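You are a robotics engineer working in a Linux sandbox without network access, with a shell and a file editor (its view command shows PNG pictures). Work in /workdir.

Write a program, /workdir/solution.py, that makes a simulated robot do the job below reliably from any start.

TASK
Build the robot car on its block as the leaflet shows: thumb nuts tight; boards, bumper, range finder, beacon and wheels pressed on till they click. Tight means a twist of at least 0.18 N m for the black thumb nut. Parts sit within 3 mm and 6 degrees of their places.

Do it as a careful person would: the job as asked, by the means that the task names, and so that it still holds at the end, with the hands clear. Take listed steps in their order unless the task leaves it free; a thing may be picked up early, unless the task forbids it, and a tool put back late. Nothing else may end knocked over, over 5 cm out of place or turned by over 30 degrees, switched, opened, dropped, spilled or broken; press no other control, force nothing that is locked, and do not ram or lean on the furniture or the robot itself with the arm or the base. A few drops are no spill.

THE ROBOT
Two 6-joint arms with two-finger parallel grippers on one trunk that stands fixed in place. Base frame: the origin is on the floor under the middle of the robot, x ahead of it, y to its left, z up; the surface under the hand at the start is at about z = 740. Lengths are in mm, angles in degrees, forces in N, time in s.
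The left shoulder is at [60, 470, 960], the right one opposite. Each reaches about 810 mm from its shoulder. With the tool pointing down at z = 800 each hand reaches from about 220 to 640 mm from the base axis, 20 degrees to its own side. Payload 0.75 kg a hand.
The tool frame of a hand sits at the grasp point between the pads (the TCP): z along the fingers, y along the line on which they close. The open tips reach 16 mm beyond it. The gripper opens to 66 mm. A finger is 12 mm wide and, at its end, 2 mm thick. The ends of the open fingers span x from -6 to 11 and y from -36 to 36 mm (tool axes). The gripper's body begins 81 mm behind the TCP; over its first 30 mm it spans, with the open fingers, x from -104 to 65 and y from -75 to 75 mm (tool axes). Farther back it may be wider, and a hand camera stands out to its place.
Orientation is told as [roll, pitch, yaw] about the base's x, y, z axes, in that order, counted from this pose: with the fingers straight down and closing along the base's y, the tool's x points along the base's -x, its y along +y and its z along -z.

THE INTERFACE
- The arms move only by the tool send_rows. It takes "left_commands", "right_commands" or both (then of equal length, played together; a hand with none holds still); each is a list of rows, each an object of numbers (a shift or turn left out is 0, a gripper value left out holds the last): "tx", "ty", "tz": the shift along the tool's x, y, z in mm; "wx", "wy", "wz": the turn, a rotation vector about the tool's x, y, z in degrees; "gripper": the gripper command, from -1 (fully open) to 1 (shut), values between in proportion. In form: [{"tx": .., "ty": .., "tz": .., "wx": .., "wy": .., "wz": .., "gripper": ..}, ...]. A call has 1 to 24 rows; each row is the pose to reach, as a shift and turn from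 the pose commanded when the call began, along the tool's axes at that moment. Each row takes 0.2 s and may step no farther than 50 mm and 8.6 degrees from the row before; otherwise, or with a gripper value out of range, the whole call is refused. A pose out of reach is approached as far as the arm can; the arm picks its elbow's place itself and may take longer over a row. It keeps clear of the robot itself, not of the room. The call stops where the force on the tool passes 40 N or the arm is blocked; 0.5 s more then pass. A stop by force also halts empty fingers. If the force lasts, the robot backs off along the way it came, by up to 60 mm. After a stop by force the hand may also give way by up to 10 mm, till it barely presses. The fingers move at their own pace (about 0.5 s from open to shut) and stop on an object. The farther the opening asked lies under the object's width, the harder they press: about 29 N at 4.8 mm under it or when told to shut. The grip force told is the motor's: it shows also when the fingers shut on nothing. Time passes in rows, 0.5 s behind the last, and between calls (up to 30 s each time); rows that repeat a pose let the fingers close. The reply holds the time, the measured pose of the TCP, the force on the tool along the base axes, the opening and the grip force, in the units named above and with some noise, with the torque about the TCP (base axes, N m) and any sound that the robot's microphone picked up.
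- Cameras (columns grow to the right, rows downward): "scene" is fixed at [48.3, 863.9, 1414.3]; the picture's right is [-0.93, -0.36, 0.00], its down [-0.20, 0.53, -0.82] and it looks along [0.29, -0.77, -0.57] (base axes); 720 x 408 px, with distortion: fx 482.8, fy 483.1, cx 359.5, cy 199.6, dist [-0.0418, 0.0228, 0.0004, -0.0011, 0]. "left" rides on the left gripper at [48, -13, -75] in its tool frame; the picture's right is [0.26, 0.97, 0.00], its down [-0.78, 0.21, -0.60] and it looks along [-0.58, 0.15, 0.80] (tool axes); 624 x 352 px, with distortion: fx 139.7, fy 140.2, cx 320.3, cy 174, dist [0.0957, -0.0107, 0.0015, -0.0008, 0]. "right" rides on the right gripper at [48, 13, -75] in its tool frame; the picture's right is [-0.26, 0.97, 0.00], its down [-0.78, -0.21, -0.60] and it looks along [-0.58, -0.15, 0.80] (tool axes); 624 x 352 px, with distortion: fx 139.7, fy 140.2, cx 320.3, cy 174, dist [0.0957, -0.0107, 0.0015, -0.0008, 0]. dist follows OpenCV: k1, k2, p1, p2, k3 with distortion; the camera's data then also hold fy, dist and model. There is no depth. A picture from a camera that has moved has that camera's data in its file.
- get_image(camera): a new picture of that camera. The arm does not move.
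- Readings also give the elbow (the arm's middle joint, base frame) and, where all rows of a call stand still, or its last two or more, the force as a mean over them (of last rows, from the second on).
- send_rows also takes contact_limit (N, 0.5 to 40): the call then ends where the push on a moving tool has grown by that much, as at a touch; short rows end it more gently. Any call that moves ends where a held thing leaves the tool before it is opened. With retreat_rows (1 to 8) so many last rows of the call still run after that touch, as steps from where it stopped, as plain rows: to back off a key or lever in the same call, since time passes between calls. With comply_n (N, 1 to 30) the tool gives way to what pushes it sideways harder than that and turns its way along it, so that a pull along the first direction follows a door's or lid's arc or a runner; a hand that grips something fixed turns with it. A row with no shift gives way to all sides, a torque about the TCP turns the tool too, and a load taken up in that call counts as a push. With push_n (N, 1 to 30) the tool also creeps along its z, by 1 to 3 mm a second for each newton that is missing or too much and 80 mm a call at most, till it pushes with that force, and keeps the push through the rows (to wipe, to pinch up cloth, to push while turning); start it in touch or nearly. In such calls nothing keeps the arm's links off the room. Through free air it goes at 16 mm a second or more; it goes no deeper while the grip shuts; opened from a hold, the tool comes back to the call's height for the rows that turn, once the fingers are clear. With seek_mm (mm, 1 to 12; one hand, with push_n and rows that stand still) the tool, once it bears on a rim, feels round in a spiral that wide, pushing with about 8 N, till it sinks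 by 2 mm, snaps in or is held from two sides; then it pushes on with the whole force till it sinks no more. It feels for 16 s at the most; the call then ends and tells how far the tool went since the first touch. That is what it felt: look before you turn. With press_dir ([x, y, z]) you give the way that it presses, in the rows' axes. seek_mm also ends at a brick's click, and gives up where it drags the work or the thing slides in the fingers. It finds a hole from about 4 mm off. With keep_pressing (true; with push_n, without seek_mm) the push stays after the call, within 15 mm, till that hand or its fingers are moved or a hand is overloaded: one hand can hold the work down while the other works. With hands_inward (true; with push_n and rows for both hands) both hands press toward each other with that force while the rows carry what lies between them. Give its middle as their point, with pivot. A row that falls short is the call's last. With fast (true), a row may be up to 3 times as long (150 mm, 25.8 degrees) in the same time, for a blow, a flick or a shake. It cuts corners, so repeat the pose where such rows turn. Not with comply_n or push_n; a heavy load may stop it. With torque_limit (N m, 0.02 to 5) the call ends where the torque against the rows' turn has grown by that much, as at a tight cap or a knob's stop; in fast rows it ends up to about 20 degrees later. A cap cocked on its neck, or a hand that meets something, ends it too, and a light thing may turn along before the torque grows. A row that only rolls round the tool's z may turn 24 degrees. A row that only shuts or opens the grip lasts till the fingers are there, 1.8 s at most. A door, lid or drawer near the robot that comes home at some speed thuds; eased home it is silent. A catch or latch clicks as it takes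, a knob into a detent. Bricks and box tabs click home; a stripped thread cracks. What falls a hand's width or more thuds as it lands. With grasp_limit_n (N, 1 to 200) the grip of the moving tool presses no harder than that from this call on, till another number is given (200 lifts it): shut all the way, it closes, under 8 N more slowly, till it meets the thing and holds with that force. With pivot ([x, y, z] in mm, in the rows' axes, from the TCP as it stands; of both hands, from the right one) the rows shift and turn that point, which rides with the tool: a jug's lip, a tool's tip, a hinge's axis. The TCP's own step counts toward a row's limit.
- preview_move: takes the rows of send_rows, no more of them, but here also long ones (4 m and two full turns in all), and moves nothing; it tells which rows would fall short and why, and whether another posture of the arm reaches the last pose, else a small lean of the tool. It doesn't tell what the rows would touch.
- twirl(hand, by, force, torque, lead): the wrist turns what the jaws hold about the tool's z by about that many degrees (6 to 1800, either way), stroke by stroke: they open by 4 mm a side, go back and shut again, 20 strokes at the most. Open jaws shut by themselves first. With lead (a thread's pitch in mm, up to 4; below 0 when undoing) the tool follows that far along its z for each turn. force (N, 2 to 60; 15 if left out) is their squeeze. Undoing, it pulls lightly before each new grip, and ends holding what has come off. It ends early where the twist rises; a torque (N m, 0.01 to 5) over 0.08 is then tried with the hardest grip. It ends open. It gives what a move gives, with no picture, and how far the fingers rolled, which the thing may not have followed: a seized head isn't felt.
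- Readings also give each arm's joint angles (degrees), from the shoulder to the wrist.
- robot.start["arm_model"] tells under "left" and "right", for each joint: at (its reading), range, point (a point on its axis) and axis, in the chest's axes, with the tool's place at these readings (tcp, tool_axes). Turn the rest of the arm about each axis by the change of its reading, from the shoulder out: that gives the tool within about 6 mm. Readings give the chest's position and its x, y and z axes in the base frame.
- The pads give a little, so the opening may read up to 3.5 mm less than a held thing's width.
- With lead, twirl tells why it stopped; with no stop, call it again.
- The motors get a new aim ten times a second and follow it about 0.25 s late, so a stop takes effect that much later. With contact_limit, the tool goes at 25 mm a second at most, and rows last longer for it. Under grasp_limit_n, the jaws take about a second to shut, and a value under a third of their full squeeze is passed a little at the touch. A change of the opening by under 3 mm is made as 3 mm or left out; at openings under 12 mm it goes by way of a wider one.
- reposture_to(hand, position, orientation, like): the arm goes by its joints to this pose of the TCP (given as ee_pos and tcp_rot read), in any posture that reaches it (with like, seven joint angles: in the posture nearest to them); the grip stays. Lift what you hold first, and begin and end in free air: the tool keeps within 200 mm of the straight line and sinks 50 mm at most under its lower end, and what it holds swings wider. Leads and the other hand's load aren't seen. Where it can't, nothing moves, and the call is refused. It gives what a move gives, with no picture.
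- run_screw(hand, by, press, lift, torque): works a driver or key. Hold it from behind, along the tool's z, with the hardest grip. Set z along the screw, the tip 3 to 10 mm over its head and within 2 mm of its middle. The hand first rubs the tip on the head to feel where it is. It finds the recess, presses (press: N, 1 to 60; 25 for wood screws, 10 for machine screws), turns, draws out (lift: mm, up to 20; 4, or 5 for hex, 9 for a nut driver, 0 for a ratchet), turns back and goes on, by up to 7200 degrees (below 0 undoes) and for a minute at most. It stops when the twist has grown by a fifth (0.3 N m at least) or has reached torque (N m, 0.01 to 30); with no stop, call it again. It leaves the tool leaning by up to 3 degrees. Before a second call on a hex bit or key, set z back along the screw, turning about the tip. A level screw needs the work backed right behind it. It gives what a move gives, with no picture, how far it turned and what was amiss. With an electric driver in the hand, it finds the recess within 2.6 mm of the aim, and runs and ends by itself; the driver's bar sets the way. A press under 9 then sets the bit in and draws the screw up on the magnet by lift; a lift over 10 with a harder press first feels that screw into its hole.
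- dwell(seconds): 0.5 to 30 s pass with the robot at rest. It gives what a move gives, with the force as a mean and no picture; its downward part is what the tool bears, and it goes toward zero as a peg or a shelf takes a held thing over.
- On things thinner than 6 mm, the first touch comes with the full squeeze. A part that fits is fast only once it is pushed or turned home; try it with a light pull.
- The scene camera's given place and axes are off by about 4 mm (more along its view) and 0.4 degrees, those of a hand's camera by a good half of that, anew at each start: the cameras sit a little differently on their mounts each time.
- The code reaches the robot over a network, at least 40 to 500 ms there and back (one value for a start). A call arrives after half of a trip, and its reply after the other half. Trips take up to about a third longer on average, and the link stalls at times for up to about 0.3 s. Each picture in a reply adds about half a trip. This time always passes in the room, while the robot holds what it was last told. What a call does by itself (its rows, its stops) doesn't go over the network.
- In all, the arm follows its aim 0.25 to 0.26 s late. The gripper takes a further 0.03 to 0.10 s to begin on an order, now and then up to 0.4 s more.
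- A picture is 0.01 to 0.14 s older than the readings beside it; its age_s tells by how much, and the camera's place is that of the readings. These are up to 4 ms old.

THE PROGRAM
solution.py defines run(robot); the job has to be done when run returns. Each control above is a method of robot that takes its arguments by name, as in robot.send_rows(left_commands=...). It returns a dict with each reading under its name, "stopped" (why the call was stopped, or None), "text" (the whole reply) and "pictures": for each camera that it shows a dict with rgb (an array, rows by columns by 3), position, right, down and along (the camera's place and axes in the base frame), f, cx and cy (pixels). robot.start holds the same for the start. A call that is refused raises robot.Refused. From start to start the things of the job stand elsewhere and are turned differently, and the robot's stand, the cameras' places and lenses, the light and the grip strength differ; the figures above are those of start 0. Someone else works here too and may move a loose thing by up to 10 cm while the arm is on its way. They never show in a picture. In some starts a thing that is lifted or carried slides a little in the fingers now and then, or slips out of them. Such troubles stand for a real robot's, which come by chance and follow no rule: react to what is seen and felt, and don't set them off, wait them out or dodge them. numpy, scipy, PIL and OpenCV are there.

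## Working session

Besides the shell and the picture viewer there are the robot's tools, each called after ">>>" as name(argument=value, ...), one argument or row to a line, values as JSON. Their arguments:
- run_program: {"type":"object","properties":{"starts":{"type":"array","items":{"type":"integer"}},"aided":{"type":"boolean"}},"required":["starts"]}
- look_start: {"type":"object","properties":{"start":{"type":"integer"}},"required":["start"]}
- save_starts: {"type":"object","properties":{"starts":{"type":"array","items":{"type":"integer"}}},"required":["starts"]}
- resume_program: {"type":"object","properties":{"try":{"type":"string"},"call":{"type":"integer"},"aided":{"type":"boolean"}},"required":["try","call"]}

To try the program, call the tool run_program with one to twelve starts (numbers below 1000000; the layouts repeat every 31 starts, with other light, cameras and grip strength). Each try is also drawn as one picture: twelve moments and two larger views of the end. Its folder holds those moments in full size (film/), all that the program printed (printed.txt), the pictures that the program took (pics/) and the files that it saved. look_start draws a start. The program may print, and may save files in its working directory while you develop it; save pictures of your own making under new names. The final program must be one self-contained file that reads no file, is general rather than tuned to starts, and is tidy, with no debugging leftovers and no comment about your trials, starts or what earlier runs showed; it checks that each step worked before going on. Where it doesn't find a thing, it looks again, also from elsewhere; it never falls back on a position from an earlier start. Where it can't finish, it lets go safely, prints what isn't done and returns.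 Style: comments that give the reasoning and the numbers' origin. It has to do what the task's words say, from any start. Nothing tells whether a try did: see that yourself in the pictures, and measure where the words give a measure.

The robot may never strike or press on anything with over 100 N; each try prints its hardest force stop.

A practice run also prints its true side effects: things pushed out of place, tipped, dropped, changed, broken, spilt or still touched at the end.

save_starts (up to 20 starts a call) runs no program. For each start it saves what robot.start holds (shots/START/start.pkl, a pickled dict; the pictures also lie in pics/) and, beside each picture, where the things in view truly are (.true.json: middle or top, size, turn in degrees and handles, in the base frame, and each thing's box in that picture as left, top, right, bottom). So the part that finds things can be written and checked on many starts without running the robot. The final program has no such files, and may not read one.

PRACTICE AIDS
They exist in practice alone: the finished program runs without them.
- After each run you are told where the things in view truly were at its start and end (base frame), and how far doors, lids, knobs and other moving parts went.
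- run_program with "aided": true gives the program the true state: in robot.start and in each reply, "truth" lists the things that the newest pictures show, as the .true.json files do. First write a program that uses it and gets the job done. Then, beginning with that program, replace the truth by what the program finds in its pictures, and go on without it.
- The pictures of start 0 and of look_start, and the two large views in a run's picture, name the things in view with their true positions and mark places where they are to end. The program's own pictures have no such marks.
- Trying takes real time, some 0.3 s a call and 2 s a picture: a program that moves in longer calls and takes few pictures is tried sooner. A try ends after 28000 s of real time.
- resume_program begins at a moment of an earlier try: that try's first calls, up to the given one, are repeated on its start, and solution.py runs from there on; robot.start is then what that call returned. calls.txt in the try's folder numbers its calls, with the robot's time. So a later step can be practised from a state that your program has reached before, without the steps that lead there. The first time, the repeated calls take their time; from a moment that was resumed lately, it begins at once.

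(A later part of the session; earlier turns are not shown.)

```bash
cd /workdir; cat src/c_vision.py dev/base.py
```

```text
# ----------------------------------------------------------------------------------------------
# Seeing: draw the models as the camera should see them, and move them till the edges agree.
# ----------------------------------------------------------------------------------------------

FOCAL, WIDTH, HEIGHT = 160.0, 640, 368      # the undistorted picture; it covers the whole lens
CENTRE = np.array([WIDTH - 1, HEIGHT - 1]) / 2
HALF_PROFILE = 3.0                          # px to each side of an edge: twice the worst blur
PROFILE_STEP = 0.5
EDGE_NOISE = 1.0                            # px; generous, as neighbouring points err together


class View:
    """One picture of a hand camera, undistorted and balanced, with the node of its camera."""

    def __init__(self, picture, camera, balance=(1, 1, 1), blur=1.1):
        lens = np.array([[picture["f"], 0, picture["cx"] - 0.3], [0, picture["fy"], picture["cy"] - 0.3], [0, 0, 1]])
        ideal = np.array([[FOCAL, 0, CENTRE[0]], [0, FOCAL, CENTRE[1]], [0, 0, 1]])
        u, v = cv2.initUndistortRectifyMap(lens, np.array(picture["dist"], float), None, ideal,
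                                           (WIDTH, HEIGHT), cv2.CV_32FC1)
        rgb = np.asarray(picture["rgb"], np.float32)
        self.image = cv2.remap(rgb, u, v, cv2.INTER_CUBIC, borderMode=cv2.BORDER_REPLICATE)
        self.image *= np.float32(balance)
        self.usable = (u > 1) & (v > 1) & (u < rgb.shape[1] - 2) & (v < rgb.shape[0] - 2)
        self.camera, self.blur = camera, blur

    def pixels(self, points):
        p = apply(inverse(self.camera.world()), points)
        return CENTRE + FOCAL * p[..., :2] / np.maximum(p[..., 2:], 1e-3)

    def on_level(self, pixels, z):
        """Where the rays through these pixels meet the level z."""
        T, n = self.camera.world(), (np.asarray(pixels, float) - CENTRE) / FOCAL
        rays = n @ T[:3, :2].T + T[:3, 2]
        return T[:3, 3] + rays * (z - T[2, 3]) / np.minimum(rays[..., 2:], -1e-3)

    def window(self, nodes, margin):
        """The part of the picture (left, top, right, bottom) that these nodes cover."""
        eye = inverse(self.camera.world())
        spans = [extent(apply(eye @ n.world(), np.vstack([s.corners for s in n.solids]))) for n in nodes]
        spans = np.array([s for s in spans if s is not None]).reshape(-1, 4)
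        if not len(spans):
            return 0, 0, 0, 0
        low = np.clip(spans[:, :2].min(0) - margin, 0, (WIDTH, HEIGHT))
        high = np.clip(spans[:, 2:].max(0) + margin, 0, (WIDTH, HEIGHT))
        return (*low.astype(int), *np.ceil(high).astype(int))


def extent(corners):
    """The pixel box of a convex set of points in the camera's frame; None if it is out of view."""
    near = 3.0
    ahead = corners[:, 2] > near
    if not ahead.any():
        return None
    if not ahead.all():
        a, b = corners[ahead][:, None], corners[~ahead][None]
        cut = a + (b - a) * ((near - a[..., 2:]) / (b[..., 2:] - a[..., 2:]))
        corners = np.vstack([corners[ahead], cut.reshape(-1, 3)])
    p = CENTRE + FOCAL * corners[:, :2] / corners[:, 2:]
    low, high = p.min(0), p.max(0)
    if high[0] < 0 or high[1] < 0 or low[0] > WIDTH or low[1] > HEIGHT:
        return None
    return low[0], low[1], high[0], high[1]


def draw(view, nodes, window=(0, 0, WIDTH, HEIGHT), fine=2):
    """Render nodes: colour, 1 / depth and the number of the solid, at fine x fine per pixel.

    Along a ray, 1 / depth of a plane is linear in the pixel. A convex solid is hit where the last
    face that the ray enters is nearer than the first that it leaves.
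    """
    left, top, right, bottom = window
    xs = ((left - 0.5 + (np.arange((right - left) * fine) + 0.5) / fine - CENTRE[0]) / FOCAL).astype(np.float32)
    ys = ((top - 0.5 + (np.arange((bottom - top) * fine) + 0.5) / fine - CENTRE[1]) / FOCAL).astype(np.float32)
    nearness = np.zeros((len(ys), len(xs)), np.float32)
    face = np.zeros(nearness.shape, np.int32)
    colours, solid_of, owners = [np.float32([WALL])], [[-1]], []
    count, eye = 1, inverse(view.camera.world())
    for node in nodes:
        W = node.world()
        M = eye @ W
        for solid in node.solids:
            owners.append((node, solid))
            span = extent(apply(M, solid.corners))
            if span is None:
                continue
            u0, v0, u1, v1 = (int(min(max((s - o + 0.5) * fine + pad, 0), n)) for s, o, pad, n in
                              zip(span, (left, top) * 2, (-1, -1, 2, 2), (len(xs), len(ys)) * 2))
            normals = solid.normals @ M[:3, :3].T
            offsets = solid.offsets + normals @ M[:3, 3]
            front = offsets < 0
            if u1 <= u0 or v1 <= v0 or not front.any():
                continue
            k = (normals / np.where(np.abs(offsets) < 1e-6, 1e-6, offsets)[:, None]).astype(np.float32)
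            across = k[:, :1] * xs[u0:u1]
            down = k[:, 1:2] * ys[v0:v1] + k[:, 2:]
            entering = across[front][:, None, :] + down[front][:, :, None]
            enter = entering.min(0)
            leave = (across[~front][:, None, :] + down[~front][:, :, None]).max(0)
            hit = enter > np.maximum(leave, nearness[v0:v1, u0:u1], out=leave)
            shade = 0.72 + 0.28 * (solid.normals[front] @ W[2, :3])     # the light comes from above
            first = np.full(enter.shape, count, np.int32)
            for i in range(1, len(entering)):
                np.copyto(first, count + i, where=entering[i] == enter)
            np.copyto(nearness[v0:v1, u0:u1], enter, where=hit)
            np.copyto(face[v0:v1, u0:u1], first, where=hit)
            colours.append(np.float32(shade[:, None] * solid.colour))
            solid_of.append([len(owners) - 1] * len(shade))
            count += len(shade)
    return np.vstack(colours).take(face, 0), nearness, np.concatenate(solid_of).take(face), owners


def soften(colour, fine, blur):
    small = cv2.resize(colour, None, fx=1 / fine, fy=1 / fine, interpolation=cv2.INTER_AREA)
    return cv2.GaussianBlur(small, (0, 0), blur, borderType=cv2.BORDER_REPLICATE)


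def profiles(image, pixels, normals, half):
    """The colours on short lines across edges, each averaged over 2 px along its edge."""
    line = np.arange(-half, half + 0.01, PROFILE_STEP)
    at = pixels[:, None] + normals[:, None] * line[:, None]
    along = (normals[:, ::-1] * (1, -1))[:, None]
    return sum(cv2.remap(image, np.float32(at + side * along), None, cv2.INTER_LINEAR,
                         borderMode=cv2.BORDER_REPLICATE) for side in (-0.8, 0, 0.8)) / 3


class Edges:
    """Points on the drawn edges of the wanted nodes, and how well the picture matches each of
    them at every shift across the edge, up to reach pixels."""

    def __init__(self, view, nodes, wanted, reach):
        self.view, self.count = view, 0
        left, top, right, bottom = window = view.window(wanted, HALF_PROFILE + 3)
        if right - left < 8 or bottom - top < 8:
            return
        colour, nearness, number, owners = draw(view, nodes, window)
        drawn = soften(colour, 2, view.blur)
        rank = np.array([nodes.index(n) for n, _ in owners] + [-1])
        is_wanted = np.array([n in wanted for n, _ in owners] + [False])

        # An edge belongs to the nearer solid; where two touch, to the node that is listed later.
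        grey = colour @ np.float32([1.0, 1.3, 0.7])
        found = []
        for dv, du in ((0, 1), (1, 0)):
            v, u = np.nonzero(np.abs(grey[dv:, du:] - grey[:len(grey) - dv, :grey.shape[1] - du]) > 12)
            a, b = number[v, u], number[v + dv, u + du]
            second = nearness[v + dv, u + du] > nearness[v, u] * (1 + 0.02 * np.sign(rank[a] - rank[b]))
            own = np.where(second, b, a)
            near = np.where(second, nearness[v + dv, u + du], nearness[v, u])
            found.append(np.c_[(u + du / 2) / 2 - 0.25, (v + dv / 2) / 2 - 0.25, near, own][is_wanted[own]])
        found = np.vstack(found)

        # Keep the clearest straight piece of edge in each cell of 3 px.
        gx, gy = (cv2.Sobel(drawn, cv2.CV_32F, *d, scale=1 / 8) for d in ((1, 0), (0, 1)))
        u, v = np.round(found[:, :2]).astype(int).T
        xx, xy, yy = (cv2.blur((p * q) @ np.ones(3, np.float32), (3, 3))[v, u]
                      for p, q in ((gx, gx), (gx, gy), (gy, gy)))
        clear = np.hypot(xx - yy, 2 * xy)
        usable = cv2.erode(view.usable.astype(np.uint8), np.ones((7, 7)))[v + top, u + left] > 0
        keep = np.nonzero(usable & (clear > 0.6 * (xx + yy)) & (clear > 25))[0]
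        keep = keep[np.argsort(-clear[keep])]
        keep = keep[np.unique(u[keep] // 3 * 1000 + v[keep] // 3, return_index=True)[1]]
        if not len(keep):
            return
        angle = 0.5 * np.arctan2(2 * xy, xx - yy)[keep]
        self.normals, local = np.c_[np.cos(angle), np.sin(angle)], found[keep, :2]
        self.pixels, self.count = local + (left, top), len(keep)
        self.solids = [owners[int(i)][1] for i in found[keep, 3]]
        self.nodes, self.owner = nodes, rank[found[keep, 3].astype(int)]
        rays = np.c_[(self.pixels - CENTRE) / FOCAL, np.ones(len(keep))]
        depth, T = 1 / found[keep, 2:3], view.camera.world()
        self.points = apply(T, rays * depth)
        # How many pixels a point's picture moves across its edge per mm, along the room's axes.
        self.slopes = np.c_[self.normals, -(self.normals * rays[:, :2]).sum(1)] * FOCAL / depth @ T[:3, :3].T

        # Correlation ignores light and shade; contrast and hue have to be of the right kind, too.
        model = profiles(drawn, local, self.normals, HALF_PROFILE)
        seen = profiles(view.image, self.pixels, self.normals, HALF_PROFILE + reach)
        seen = np.lib.stride_tricks.sliding_window_view(seen, model.shape[1], 1)
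        model_mean, seen_mean = model.mean(1), seen.mean(3)
        model, seen = model - model_mean[:, None], seen - seen_mean[..., None]
        model_size = np.sqrt((model ** 2).sum((1, 2)))[:, None] + 1e-3
        seen_size = np.sqrt(np.einsum("nscl,nscl->ns", seen, seen)) + 1e-3
        self.correlation = np.einsum("nlc,nscl->ns", model, seen) / model_size / seen_size
        tint = np.log((seen_mean + 12).clip(1) / (model_mean[:, None] + 12))
        self.score = (np.clip((self.correlation - 0.5) / 0.5, 0, 1) ** 2
                      * np.exp(-0.5 * (np.log(seen_size / model_size) / 0.9) ** 2
                               - 0.5 * (tint.mean(2) / 0.7) ** 2 - 0.5 * tint.var(2) / 0.2 ** 2))
        self.shifts = np.arange(-reach, reach + 0.01, PROFILE_STEP)

        # The three best peaks of each point, placed between the samples by a parabola.
        before, mid, after = self.correlation[:, :-2], self.correlation[:, 1:-1], self.correlation[:, 2:]
        height = np.where((mid >= before) & (mid > after), self.score[:, 1:-1], 0)
        place = self.shifts[1:-1] + PROFILE_STEP * 0.5 * (after - before) / np.maximum(2 * mid - before - after, 1e-6)
        best = np.argsort(-height, 1)[:, :3]
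        self.peak_shift = np.take_along_axis(place, best, 1).clip(-reach, reach)
        self.peak_score = np.take_along_axis(height, best, 1)

    def jacobian(self, free):
        """Pixels across each edge per mm and degree of the free nodes' own six steps."""
        J = np.zeros((self.count, 6 * len(free)))
        for i, node in enumerate(free):
            moves = np.array([node in n.chain() for n in self.nodes], float)[self.owner]
            moves -= node in self.view.camera.chain()
            W = node.world()
            slopes, arms = self.slopes @ W[:3, :3], apply(inverse(W), self.points)
            J[:, 6 * i:6 * i + 6] = np.c_[slopes, np.cross(arms, slopes) * np.pi / 180] * moves[:, None]
        return J

    def of(self, node):
        return self.owner == self.nodes.index(node)

    def targets(self, predicted, width):
        """For each point the peak that best suits the predicted shift, and its weight."""
        weights = self.peak_score / (1 + ((self.peak_shift - predicted[:, None]) / width) ** 2) ** 2
        best = weights.argmax(1)[:, None]
        return np.take_along_axis(self.peak_shift, best, 1)[:, 0], np.take_along_axis(weights, best, 1)[:, 0]


def fit(views, nodes, free, wanted, reaches=(6, 3)):
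    """Move the free nodes till the edges of the wanted ones lie on those of the pictures.

    Returns the spread that is left for each free node, and for each wanted node the share and
    the number of its edge points that were found where they belong.
    """
    spread = np.concatenate([node.spread for node in free])
    for reach in reaches:
        sets = [e for e in (Edges(view, nodes, wanted, reach) for view in views) if e.count]
        jacobians = [e.jacobian(free) for e in sets]
        offset = np.concatenate([step_of(inverse(node.expected) @ node.T) for node in free])
        move, H = np.zeros(len(spread)), np.diag(spread ** -2.0)
        for width in np.geomspace(reach * 0.7, max(reach * 0.15, 0.6), 7):
            H, g = np.diag(spread ** -2.0), -offset / spread ** 2
            for edges, J in zip(sets, jacobians):
                shift, weight = edges.targets(J @ move, width)
                weight = weight / EDGE_NOISE ** 2
                H += J.T @ (J * weight[:, None])
                g += J.T @ (weight * shift)
            move = np.linalg.solve(H, g)
        for i, node in enumerate(free):
            node.T = node.T @ step(move[6 * i:6 * i + 6])
    left = np.sqrt(np.diag(np.linalg.inv(H))).reshape(-1, 6)
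    agreement = {}
    for node in wanted:
        weights = np.concatenate([e.targets(J @ move, 1.5)[1][e.of(node)] for e, J in zip(sets, jacobians)] + [[]])
        agreement[node] = (weights.mean() if len(weights) else 0.0, len(weights))
    return dict(zip(free, left)), agreement


def snap(view, nodes, wanted, node, steps, reach):
    """Try the node at each of these six-steps from where it is and move it to the best one."""
    edges = Edges(view, nodes, wanted, reach)
    if not edges.count:
        return 0.0
    some = np.arange(0, edges.count, 1 + edges.count // 400)
    shifts = steps @ edges.jacobian([node])[some].T
    index = np.round((shifts + reach) / PROFILE_STEP).astype(int).clip(-1, len(edges.shifts))
    total = np.pad(edges.score, ((0, 0), (0, 1)))[some, index].mean(1)
    node.T = node.T @ step(steps[total.argmax()])
    return float(total.max())
import numpy as np, cv2, pickle, json, os, time, sys
from scipy.spatial.transform import Rotation as Rot
np.set_printoptions(suppress=True,linewidth=200,precision=2)
R0=np.diag([-1.,1.,-1.])
def rpy(r,p,y): return Rot.from_euler('xyz',[r,p,y],degrees=True).as_matrix()@R0
def rv(v): return cv2.Rodrigues(np.radians(np.array(v,float)))[0]
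def vr(R): return Rot.from_matrix(R).as_rotvec(degrees=True)
def Rz(a): return rv([0,0,a])
SHOULDER={'left':np.array([60.,470.,960.]),'right':np.array([60.,-470.,960.])}
L1,L2,L3,BEND=305.85,300.0,199.7,np.radians(11.23)
def ik(side,p,R):
    sg=-1 if side=='left' else 1
    w=np.array(p)-L3*R[:,2]-SHOULDER[side]
    az=np.arctan2(w[1],w[0]);r=np.hypot(w[0],w[1]);d=np.linalg.norm(w)
    e=np.arccos(np.clip((d*d-L1*L1-L2*L2)/(2*L1*L2),-1,1))
    a=np.arctan2(r,w[2])-np.arctan2(L2*np.sin(e),L1+L2*np.cos(e))
    M=(rv([0,0,np.degrees(az)])@rv([0,np.degrees(a+e),0])).T@R@np.diag([1.,1,1])
    q6=np.arccos(np.clip(M[2,2],-1,1));q5=np.arctan2(M[1,2],M[0,2]);q7=np.arctan2(M[2,1],-M[2,0])
    return np.degrees([sg*az,a-BEND,e+BEND,sg*q5,q6,sg*q7]),d
def fk(side,q):
    sg=-1 if side=='left' else 1
    A=Rz(sg*q[0]);B=A@rv([0,q[1]+np.degrees(BEND),0]);C=A@rv([0,q[1]+q[2],0]);R=C@Rz(sg*q[3])@rv([0,q[4],0])@Rz(sg*q[5])
    return SHOULDER[side]+L1*B[:,2]+L2*C[:,2]+L3*R[:,2],R
CAM={'left':(np.array([47.4,-12.6,-75.9]),np.array([[0.257,0.966,0],[-0.776,0.206,-0.597],[-0.577,0.153,0.802]]).T),
     'right':(np.array([47.6,12.7,-74.5]),np.array([[-0.256,0.967,0],[-0.776,-0.205,-0.597],[-0.577,-0.152,0.802]]).T)}
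K0=np.array([[139.7,0,320.3],[0,140.2,174],[0,0,1]]);D0=np.array([0.0957,-0.0107,0.0015,-0.0008,0])
def projc(X,K=K0,D=D0):
    x=X[...,0]/X[...,2];y=X[...,1]/X[...,2];r2=x*x+y*y;g=1+D[0]*r2+D[1]*r2*r2
    return np.stack([K[0,0]*(x*g+2*D[2]*x*y+D[3]*(r2+2*x*x))+K[0,2],K[1,1]*(y*g+D[2]*(r2+2*y*y)+2*D[3]*x*y)+K[1,2]],-1)
def camR(p):
    u,_,v=np.linalg.svd(np.array([p['right'],p['down'],p['along']]).T);return u@v
def camK(p): return np.array([[p['f'],0,p['cx']],[0,p['fy'],p['cy']],[0,0,1]])
def lean(az,tilt,spin=0):
    "tool leaning by tilt toward azimuth az; spin about the tool z"
    return Rz(az)@rv([0,-tilt,0])@R0@Rz(spin)
QV=np.array([7,4.5,8,12,12,16.])
MOVES=[]
class Arm:
    def __init__(s,robot,side):
        s.robot=robot;s.side=side;s.read(robot.start);s.cp=s.p.copy();s.cR=s.R.copy()
    def read(s,r):
        s.r=r;s.p=np.array(r[s.side+'_ee_pos'],float);s.R=rpy(*r[s.side+'_tcp_rot'])
        s.F=np.array(r[s.side+'_contact_force']);s.w=r[s.side+'_grip_width'];s.q=np.delete(r[s.side+'_joint angles'],2)
    def play(s,poses,grip=None,**kw):
        for i in range(0,len(poses),24):
            rows=[]
            for p,R in poses[i:i+24]:
                row=dict(zip(('tx','ty','tz','wx','wy','wz'),map(float,np.r_[s.cR.T@(p-s.cp),vr(s.cR.T@R)])))
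                if grip is not None: row['gripper']=grip
                rows.append(row)
            r=s.robot.send_rows(**{s.side+'_commands':rows},**kw)
            s.cp,s.cR=p.copy(),R.copy();s.read(r)
            MOVES.append(dict(side=s.side,cp=s.cp,cR=s.cR,p=s.p,R=s.R,q=s.q,F=s.F,t=r['time'],stopped=r['stopped']))
            if r['stopped']:
                print('STOP',s.side,r['stopped'],s.p,s.F);s.cp=s.p.copy();s.cR=s.R.copy();break
        return r
    def timed(s,path,speed):
        u=np.linspace(0,1,21);P=[path(a) for a in u];Q=np.array([ik(s.side,*x)[0] for x in P])
        c=[max(np.linalg.norm(P[i+1][0]-P[i][0])/48,np.linalg.norm(vr(P[i][1].T@P[i+1][1]))/8.2,np.max(np.abs(Q[i+1]-Q[i])/QV))+1e-6 for i in range(20)]
        T=np.r_[0,np.cumsum(c)]/speed;n=int(np.ceil(T[-1]+min(2.5,T[-1]*1.5)))
        w=np.minimum(1,np.minimum(np.arange(1,n+1),np.arange(n,0,-1))/3.)
        return [path(np.interp(a,T/T[-1],u)) for a in np.cumsum(w)/w.sum()]
    def go(s,p,R,speed=1,hold=0,**kw):
        q0=ik(s.side,s.cp,s.cR)[0];q1,d=ik(s.side,p,R)
        assert d<605,d
        P=s.timed(lambda a:fk(s.side,q0+(q1-q0)*a),speed*0.9)
        return s.play(P+P[-1:]*hold,**kw)
    def line(s,p,R=None,speed=1,hold=0,**kw):
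        R=s.cR if R is None else R
        p0,Ra=s.cp.copy(),s.cR.copy();w=vr(R@Ra.T);p=np.array(p,float)
        P=s.timed(lambda a:(p0+(p-p0)*a,rv(w*a)@Ra),speed*0.9)
        return s.play(P+P[-1:]*hold,**kw)
    def pic(s,name,cam=None):
        cam=cam or s.side
        r=s.robot.get_image(camera=cam);p=dict(r['pictures'][cam]);p['tcp']=(s.p,s.R,s.q,s.w);p['side']=cam
        p['name']=name;p['truth']=r.get('truth');p['cp']=s.cp.copy();p['cR']=s.cR.copy();p['nmove']=len(MOVES)
        pickle.dump(p,open(name+'.pkl','wb'))
        return p
def things(t): return t['things'] if isinstance(t,dict) else t
def reach_pose(side,p,spin=0,tilt=0,dmax=585):
    az=np.degrees(np.arctan2(*(np.array(p)-SHOULDER[side])[1::-1]))
    while ik(side,p,lean(az,tilt))[1]>dmax and tilt<70: tilt+=1
    return lean(az,tilt,spin),az,tilt
```

```bash
cd /workdir; cat dev/vv.py dev/view.py dev/params.py dev/kinerr.py; cat tmp/t6.py; sed -n 1,60p dev/collect6.py
```

```text
exec(open('/workdir/dev/view.py').read())
for f in ('src/a_geometry.py','dev/params.py'): exec(open('/workdir/'+f).read())
M=Models(globals());exec(open('/workdir/src/c_vision.py').read())
FM={s:np.load(f'/workdir/tmp/fmask_{s}.npy') for s in('left','right')}
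def mkview(p,mask=True):
    cam=Node('cam',pose(p['position'],camR(p)));v=View(p,cam);v.p=p
    if mask:
        m=FM[p['side']].copy();m[:112]=False
        n,lab=cv2.connectedComponents(m.astype(np.uint8));m=np.isin(lab,[lab[340,20],lab[340,600],lab[340,520]])&m
        mv=View(dict(p,rgb=np.dstack([cv2.dilate(m.astype(np.uint8),np.ones((9,9)))]*3)),cam);v.usable&=mv.image[...,0]<.3
    return v
def overlay(v,nodes,window=None,s=2,gamma=.75):
    window=window or (0,0,WIDTH,HEIGHT);l,t,r,b=window
    col,near,num,_=draw(v,nodes,window,s)
    im=cv2.resize(v.image[t:b,l:r],None,fx=s,fy=s,interpolation=cv2.INTER_CUBIC).clip(0,255);im=(255*(im/255)**gamma).astype(np.uint8)
    g=col.sum(2);e=np.zeros(g.shape,bool);e[:,1:]|=np.abs(np.diff(g,axis=1))>14;e[1:]|=np.abs(np.diff(g,axis=0))>14
    im[e]=(0.45*im[e]+0.55*np.array([255,40,255])).astype(np.uint8);return im
def table(): return Node('table',np.eye(4),[box((150,1000),(-900,900),(700,740),TABLE)])
def grid6(**k):
    ax=[k.get(n,[0]) for n in('x','y','z','rx','ry','rz')];return np.array(list(itertools.product(*ax)),float)
MAKE={'motorL':('motor_model',1),'motorR':('motor_model',-1),'clamp':('clamp_model',),'cells':('cells_model',),'driver':('driver_model',),'bumper':('bumper_model',),'long':('spacer_model',40),'short':('spacer_model',13),
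'nut0':('nut_model',),'nut1':('nut_model',),'controller':('controller_model',),'breadboard':('breadboard_model',),'battery':('battery_model',),'finder':('finder_model',),'beacon':('beacon_model',),'wheelL':('wheel_model',1),'wheelR':('wheel_model',-1),
'deck':('deck_model',),'chassis':('chassis_model',),'block':('block_model',),'studs':('stud_model',),'leaflet':('leaflet_model',)}
def make(n): return globals()[MAKE[n][0]](*MAKE[n][1:])
TN={'motor clamp':'clamp','cell pack':'cells','short spacer':'short','long spacer':'long','car deck':'deck','purple battery':'battery','driver board':'driver','bumper':'bumper','kit breadboard':'breadboard','controller board':'controller'}
def truth_poses(T):
    o={};nn=0
    for t in T:
        c=np.array(t['centre'],float);n=t['name'];a=t['yaw']
        if n in TN: o[TN[n]]=flat(c[0],c[1],t['foot_top_z'][0],a+90)
        elif n=='black thumb nut': o[f'nut{nn}']=flat(c[0],c[1],t['foot_top_z'][0],a);nn+=1
        elif n=='drive motor':
            s=1 if abs(wrap(a))>90 else -1;o['motorL' if s>0 else 'motorR']=flat(c[0],c[1],t['foot_top_z'][0],a-180*(s>0))@flat(0,-s*5.3,0)
        elif n=='kit wheel': o['wheelR' if 'wheelL' in o else 'wheelL']=flat(*c,wrap(a-90,180))
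    return o
def lying(x,y,z,yaw,h): return flat(x,y,z,yaw)@pose((0,0,0),turn([0,-90,0]))@flat(0,0,-h)
def balance_of(p):
    v=View(p,Node('c',pose(p['position'],camR(p))));px=v.image[10:110,150:490].reshape(-1,3);return np.array(TABLE)/np.median(px,0)
exec(open('/workdir/dev/base.py').read())
from PIL import Image
import glob
def load(f): return pickle.load(open(f,'rb'))
def zoom(p,target,half=45,size=360,C=None,Rc=None):
    "virtual pinhole view toward a world point, upright"
    C=p['position'] if C is None else C;Rc=camR(p) if Rc is None else Rc
    z=np.array(target,float)-C;d=np.linalg.norm(z);z/=d
    x=np.cross(z,[0,0,1.]) if abs(z[2])<0.97 else np.cross(z,[1.,0,0]);x/=np.linalg.norm(x);y=np.cross(z,x)
    a=(np.arange(size)-size/2+.5)/size*2*half;A,B=np.meshgrid(a,a)
    X=(z*d+A[...,None]*x+B[...,None]*y)@Rc
    uv=projc(X,camK(p),p['dist']).astype(np.float32);uv[(X[...,2]<1)|(np.hypot(X[...,0],X[...,1])>2.6*X[...,2])]=-10
    return cv2.remap(p['rgb'],uv[...,0],uv[...,1],cv2.INTER_LANCZOS4)
def label(im,t):
    im=np.ascontiguousarray(im);cv2.putText(im,str(t),(3,14),0,0.45,(255,255,0),1);return im
def sheet(ims,cols,fn='/workdir/tmp/a.png',gamma=1):
    h=max(i.shape[0] for i in ims);w=max(i.shape[1] for i in ims);rows=-(-len(ims)//cols);o=np.zeros((rows*h,cols*w,3),np.uint8)
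    for k,i in enumerate(ims): o[k//cols*h:k//cols*h+i.shape[0],k%cols*w:k%cols*w+i.shape[1]]=i
    if gamma!=1:o=(255*(o/255.)**gamma).astype(np.uint8)
    Image.fromarray(o).save(fn)
def ortho(p,x0,x1,y0,y1,z,s=5,C=None,Rc=None,T=None):
    "picture right = +x, up = +y ; T=(R,t) frame"
    C=p['position'] if C is None else C;Rc=camR(p) if Rc is None else Rc
    a,b=np.meshgrid(x0+(np.arange((x1-x0)*s)+.5)/s,y1-(np.arange((y1-y0)*s)+.5)/s)
    X=np.stack([a,b,a*0+z],-1)
    if T is not None: X=X@T[:3,:3].T+T[:3,3]
    X=(X-C)@Rc
    uv=projc(X,camK(p),p['dist']).astype(np.float32);uv[(X[...,2]<1)|(np.hypot(X[...,0],X[...,1])>2.6*X[...,2])]=-10
    return cv2.remap(p['rgb'],uv[...,0],uv[...,1],cv2.INTER_LANCZOS4)
def grid(im,x0,x1,y0,y1,s,step=10):
    im=np.ascontiguousarray(im);o=im.copy()
    for x in range(int(np.ceil(x0/step))*step,int(x1)+1,step):
        u=int((x-x0)*s);cv2.line(o,(u,0),(u,o.shape[0]),(255,255,255),1)
    for y in range(int(np.ceil(y0/step))*step,int(y1)+1,step):
        v=int((y1-y)*s);cv2.line(o,(0,v),(o.shape[1],v),(255,255,255),1)
    im=cv2.addWeighted(im,.75,o,.25,0)
    for x in range(int(np.ceil(x0/step))*step,int(x1)+1,step): cv2.putText(im,str(x),(int((x-x0)*s)-10,im.shape[0]-4),0,0.38,(255,255,0),1)
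    for y in range(int(np.ceil(y0/step))*step,int(y1)+1,step): cv2.putText(im,str(y),(1,int((y1-y)*s)+4),0,0.38,(255,255,0),1)
    return im
import re
class Models:
    "b_models.py with its P() numbers as parameters"
    def __init__(s,g,path='/workdir/src/b_models.py'):
        s.path=path;s.src=open(path).read();s.val=[];s.fn=[];s.line=[];s.g=g
        def sub(m):
            s.val.append(float(m.group(1)));s.fn.append(re.findall(r'^def (\w+)',s.src[:m.start()],re.M)[-1]);s.line.append(s.src.count('\n',0,m.start())+1);return f'PV[{len(s.val)-1}]'
        code=re.sub(r'\bP\((-?[\d.]+)\)',sub,s.src);s.val=np.array(s.val);s.val0=s.val.copy();g['PV']=s.val;exec(code,g)
    def save(s):
        it=iter(s.val);open(s.path,'w').write(re.sub(r'\bP\((-?[\d.]+)\)',lambda m:'P(%g)'%round(next(it),1),s.src))
def chain(side,q):
    sg=-1 if side=='left' else 1;S=SHOULDER[side]
    A=Rz(sg*q[0]);B=A@rv([0,q[1]+np.degrees(BEND),0]);C=A@rv([0,q[1]+q[2],0]);D=C@Rz(sg*q[3]);R=D@rv([0,q[4],0])@Rz(sg*q[5])
    E=S+L1*B[:,2];Wr=E+L2*C[:,2]
    return np.array([S,S,E,Wr,Wr,Wr]),np.array([Z,A[:,1],A[:,1],C[:,2],D[:,1],R[:,2]]),R
def gravity(side,q):
    P,A,R=chain(side,q);ms=[(.8,(P[1]+P[2])/2,1),(.75,P[2]*.45+P[3]*.55,2),(.9,P[3]+R[:,2]*85-R[:,0]*12,5)]
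    return np.array([sum(m*9.81e-3*A[i]@np.cross(c-P[i],-Z) for m,c,l in ms if i<=l) for i in range(6)])
def twists(side,q,T):
    P,A,R=chain(side,q);return np.r_[(np.cross(A,T[:3,3]-P)*np.pi/180@T[:3,:3]).T,(A@T[:3,:3]).T]
exec(open('dev/bundle.py').read())
MAKE['f1']=('finger_model',1);MAKE['f-1']=('finger_model',-1)
MO={s:Node('m',pose(*CAM[s])) for s in CAM}
for s in MO:
    u,_,vt=np.linalg.svd(MO[s].T[:3,:3]);MO[s].T[:3,:3]=u@vt
NOM={s:MO[s].T.copy() for s in MO}
MO['right'].expect([.3,1,1,.05,.05,.05],NOM['right']@step([-1.63,-1.5,1.18,0,0,0]));MO['left'].expect([.5,2,2,.1,.1,.1],NOM['left']@step([-.4,2.5,-8,-.15,.2,.08]))
V=[]
for s in MO:
    for g in(-1,-.5,0,.5,1):
        p=load(RUN+f'finger_{s}_{g}.pkl');v=View(p,MO[s],BAL[s],.8);v.p=p;w=p['tcp'][3];v.N={f'f{k}':Node('f',flat(0,k*w/2,0),finger_model(k)) for k in SIDES};V.append(v)
        if s=='left': v.usable[295:]=False
free=list(MO.values());nP=len(M.val)
for reach in(14,12,10,8,6,4,3,3):
    data=[]
    for v in V:
        for k,n in v.N.items(): n.solids=make(k)
        ns=list(v.N.values());e=Edges(v,ns,ns,reach);Jd,ok=dim_jac(e,derivs(v.N));near=np.linalg.norm(e.points-v.camera.T[:3,3],axis=1);data.append((e,np.c_[e.jacobian(free),Jd],ok*(near/90)**2))
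    sp=np.r_[np.concatenate([f.spread for f in free]),np.full(nP,3.)];off=np.r_[np.concatenate([step_of(inverse(f.expected)@f.T) for f in free]),M.val-M.val0];x=np.zeros(len(sp))
    for width in np.geomspace(reach*.7,max(reach*.2,.6),5):
        H=np.diag(sp**-2.);g=-off/sp**2
        for e,J,ok in data: sh,w=e.targets(J@x,width);w=w*ok;H+=J.T@(J*w[:,None]);g+=J.T@(w*sh)
        x=np.linalg.solve(H,g)
    for i,f in enumerate(free): f.T=f.T@step(x[6*i:6*i+6])
    M.val+=x[12:]
for s in MO: print(s,step_of(inverse(NOM[s])@MO[s].T),MO[s].T[:3,3])
print(' '.join(f'{o:g}>{v:.1f}' for o,v,f in zip(M.val0,M.val,M.fn) if f=='finger_model'));np.save('tmp/pv6.npy',M.val)
sheet([overlay(V[i],list(V[i].N.values()),(100,90,540,368),2,.5) for i in(0,2,5,8)],2)
import numpy as np, cv2, pickle, json, os, time, sys
from scipy.spatial.transform import Rotation as Rot
np.set_printoptions(suppress=True,linewidth=200,precision=2)
R0=np.diag([-1.,1.,-1.])
def rpy(r,p,y): return Rot.from_euler('xyz',[r,p,y],degrees=True).as_matrix()@R0
def rv(v): return cv2.Rodrigues(np.radians(np.array(v,float)))[0]
def vr(R): return Rot.from_matrix(R).as_rotvec(degrees=True)
def Rz(a): return rv([0,0,a])
SHOULDER={'left':np.array([60.,470.,960.]),'right':np.array([60.,-470.,960.])}
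L1,L2,L3,BEND=305.85,300.0,199.7,np.radians(11.23)
def ik(side,p,R):
    sg=-1 if side=='left' else 1
    w=np.array(p)-L3*R[:,2]-SHOULDER[side]
    az=np.arctan2(w[1],w[0]);r=np.hypot(w[0],w[1]);d=np.linalg.norm(w)
    e=np.arccos(np.clip((d*d-L1*L1-L2*L2)/(2*L1*L2),-1,1))
    a=np.arctan2(r,w[2])-np.arctan2(L2*np.sin(e),L1+L2*np.cos(e))
    M=(rv([0,0,np.degrees(az)])@rv([0,np.degrees(a+e),0])).T@R@np.diag([1.,1,1])
    q6=np.arccos(np.clip(M[2,2],-1,1));q5=np.arctan2(M[1,2],M[0,2]);q7=np.arctan2(M[2,1],-M[2,0])
    return np.degrees([sg*az,a-BEND,e+BEND,sg*q5,q6,sg*q7]),d
def fk(side,q):
    sg=-1 if side=='left' else 1
    A=Rz(sg*q[0]);B=A@rv([0,q[1]+np.degrees(BEND),0]);C=A@rv([0,q[1]+q[2],0]);R=C@Rz(sg*q[3])@rv([0,q[4],0])@Rz(sg*q[5])
    return SHOULDER[side]+L1*B[:,2]+L2*C[:,2]+L3*R[:,2],R
CAM={'left':(np.array([47.4,-12.6,-75.9]),np.array([[0.257,0.966,0],[-0.776,0.206,-0.597],[-0.577,0.153,0.802]]).T),
     'right':(np.array([47.6,12.7,-74.5]),np.array([[-0.256,0.967,0],[-0.776,-0.205,-0.597],[-0.577,-0.152,0.802]]).T)}
K0=np.array([[139.7,0,320.3],[0,140.2,174],[0,0,1]]);D0=np.array([0.0957,-0.0107,0.0015,-0.0008,0])
def projc(X,K=K0,D=D0):
    x=X[...,0]/X[...,2];y=X[...,1]/X[...,2];r2=x*x+y*y;g=1+D[0]*r2+D[1]*r2*r2
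    return np.stack([K[0,0]*(x*g+2*D[2]*x*y+D[3]*(r2+2*x*x))+K[0,2],K[1,1]*(y*g+D[2]*(r2+2*y*y)+2*D[3]*x*y)+K[1,2]],-1)
def camR(p):
    u,_,v=np.linalg.svd(np.array([p['right'],p['down'],p['along']]).T);return u@v
def camK(p): return np.array([[p['f'],0,p['cx']],[0,p['fy'],p['cy']],[0,0,1]])
def lean(az,tilt,spin=0):
    "tool leaning by tilt toward azimuth az; spin about the tool z"
    return Rz(az)@rv([0,-tilt,0])@R0@Rz(spin)
QV=np.array([7,4.5,8,12,12,16.])
MOVES=[]
class Arm:
    def __init__(s,robot,side):
        s.robot=robot;s.side=side;s.read(robot.start);s.cp=s.p.copy();s.cR=s.R.copy()
    def read(s,r):
        s.r=r;s.p=np.array(r[s.side+'_ee_pos'],float);s.R=rpy(*r[s.side+'_tcp_rot'])
        s.F=np.array(r[s.side+'_contact_force']);s.w=r[s.side+'_grip_width'];s.q=np.delete(r[s.side+'_joint angles'],2)
    def play(s,poses,grip=None,**kw):
        for i in range(0,len(poses),24):
            rows=[]
            for p,R in poses[i:i+24]:
                row=dict(zip(('tx','ty','tz','wx','wy','wz'),map(float,np.r_[s.cR.T@(p-s.cp),vr(s.cR.T@R)])))
                if grip is not None: row['gripper']=grip
                rows.append(row)
            r=s.robot.send_rows(**{s.side+'_commands':rows},**kw)
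            s.cp,s.cR=p.copy(),R.copy();s.read(r)
            MOVES.append(dict(side=s.side,cp=s.cp,cR=s.cR,p=s.p,R=s.R,q=s.q,F=s.F,t=r['time'],stopped=r['stopped']))
            if r['stopped']:
                print('STOP',s.side,r['stopped'],s.p,s.F);s.cp=s.p.copy();s.cR=s.R.copy();break
        return r
    def timed(s,path,speed):
        u=np.linspace(0,1,21);P=[path(a) for a in u];Q=np.array([ik(s.side,*x)[0] for x in P])
        c=[max(np.linalg.norm(P[i+1][0]-P[i][0])/48,np.linalg.norm(vr(P[i][1].T@P[i+1][1]))/8.2,np.max(np.abs(Q[i+1]-Q[i])/QV))+1e-6 for i in range(20)]
        T=np.r_[0,np.cumsum(c)]/speed;n=int(np.ceil(T[-1]+min(2.5,T[-1]*1.5)))
```

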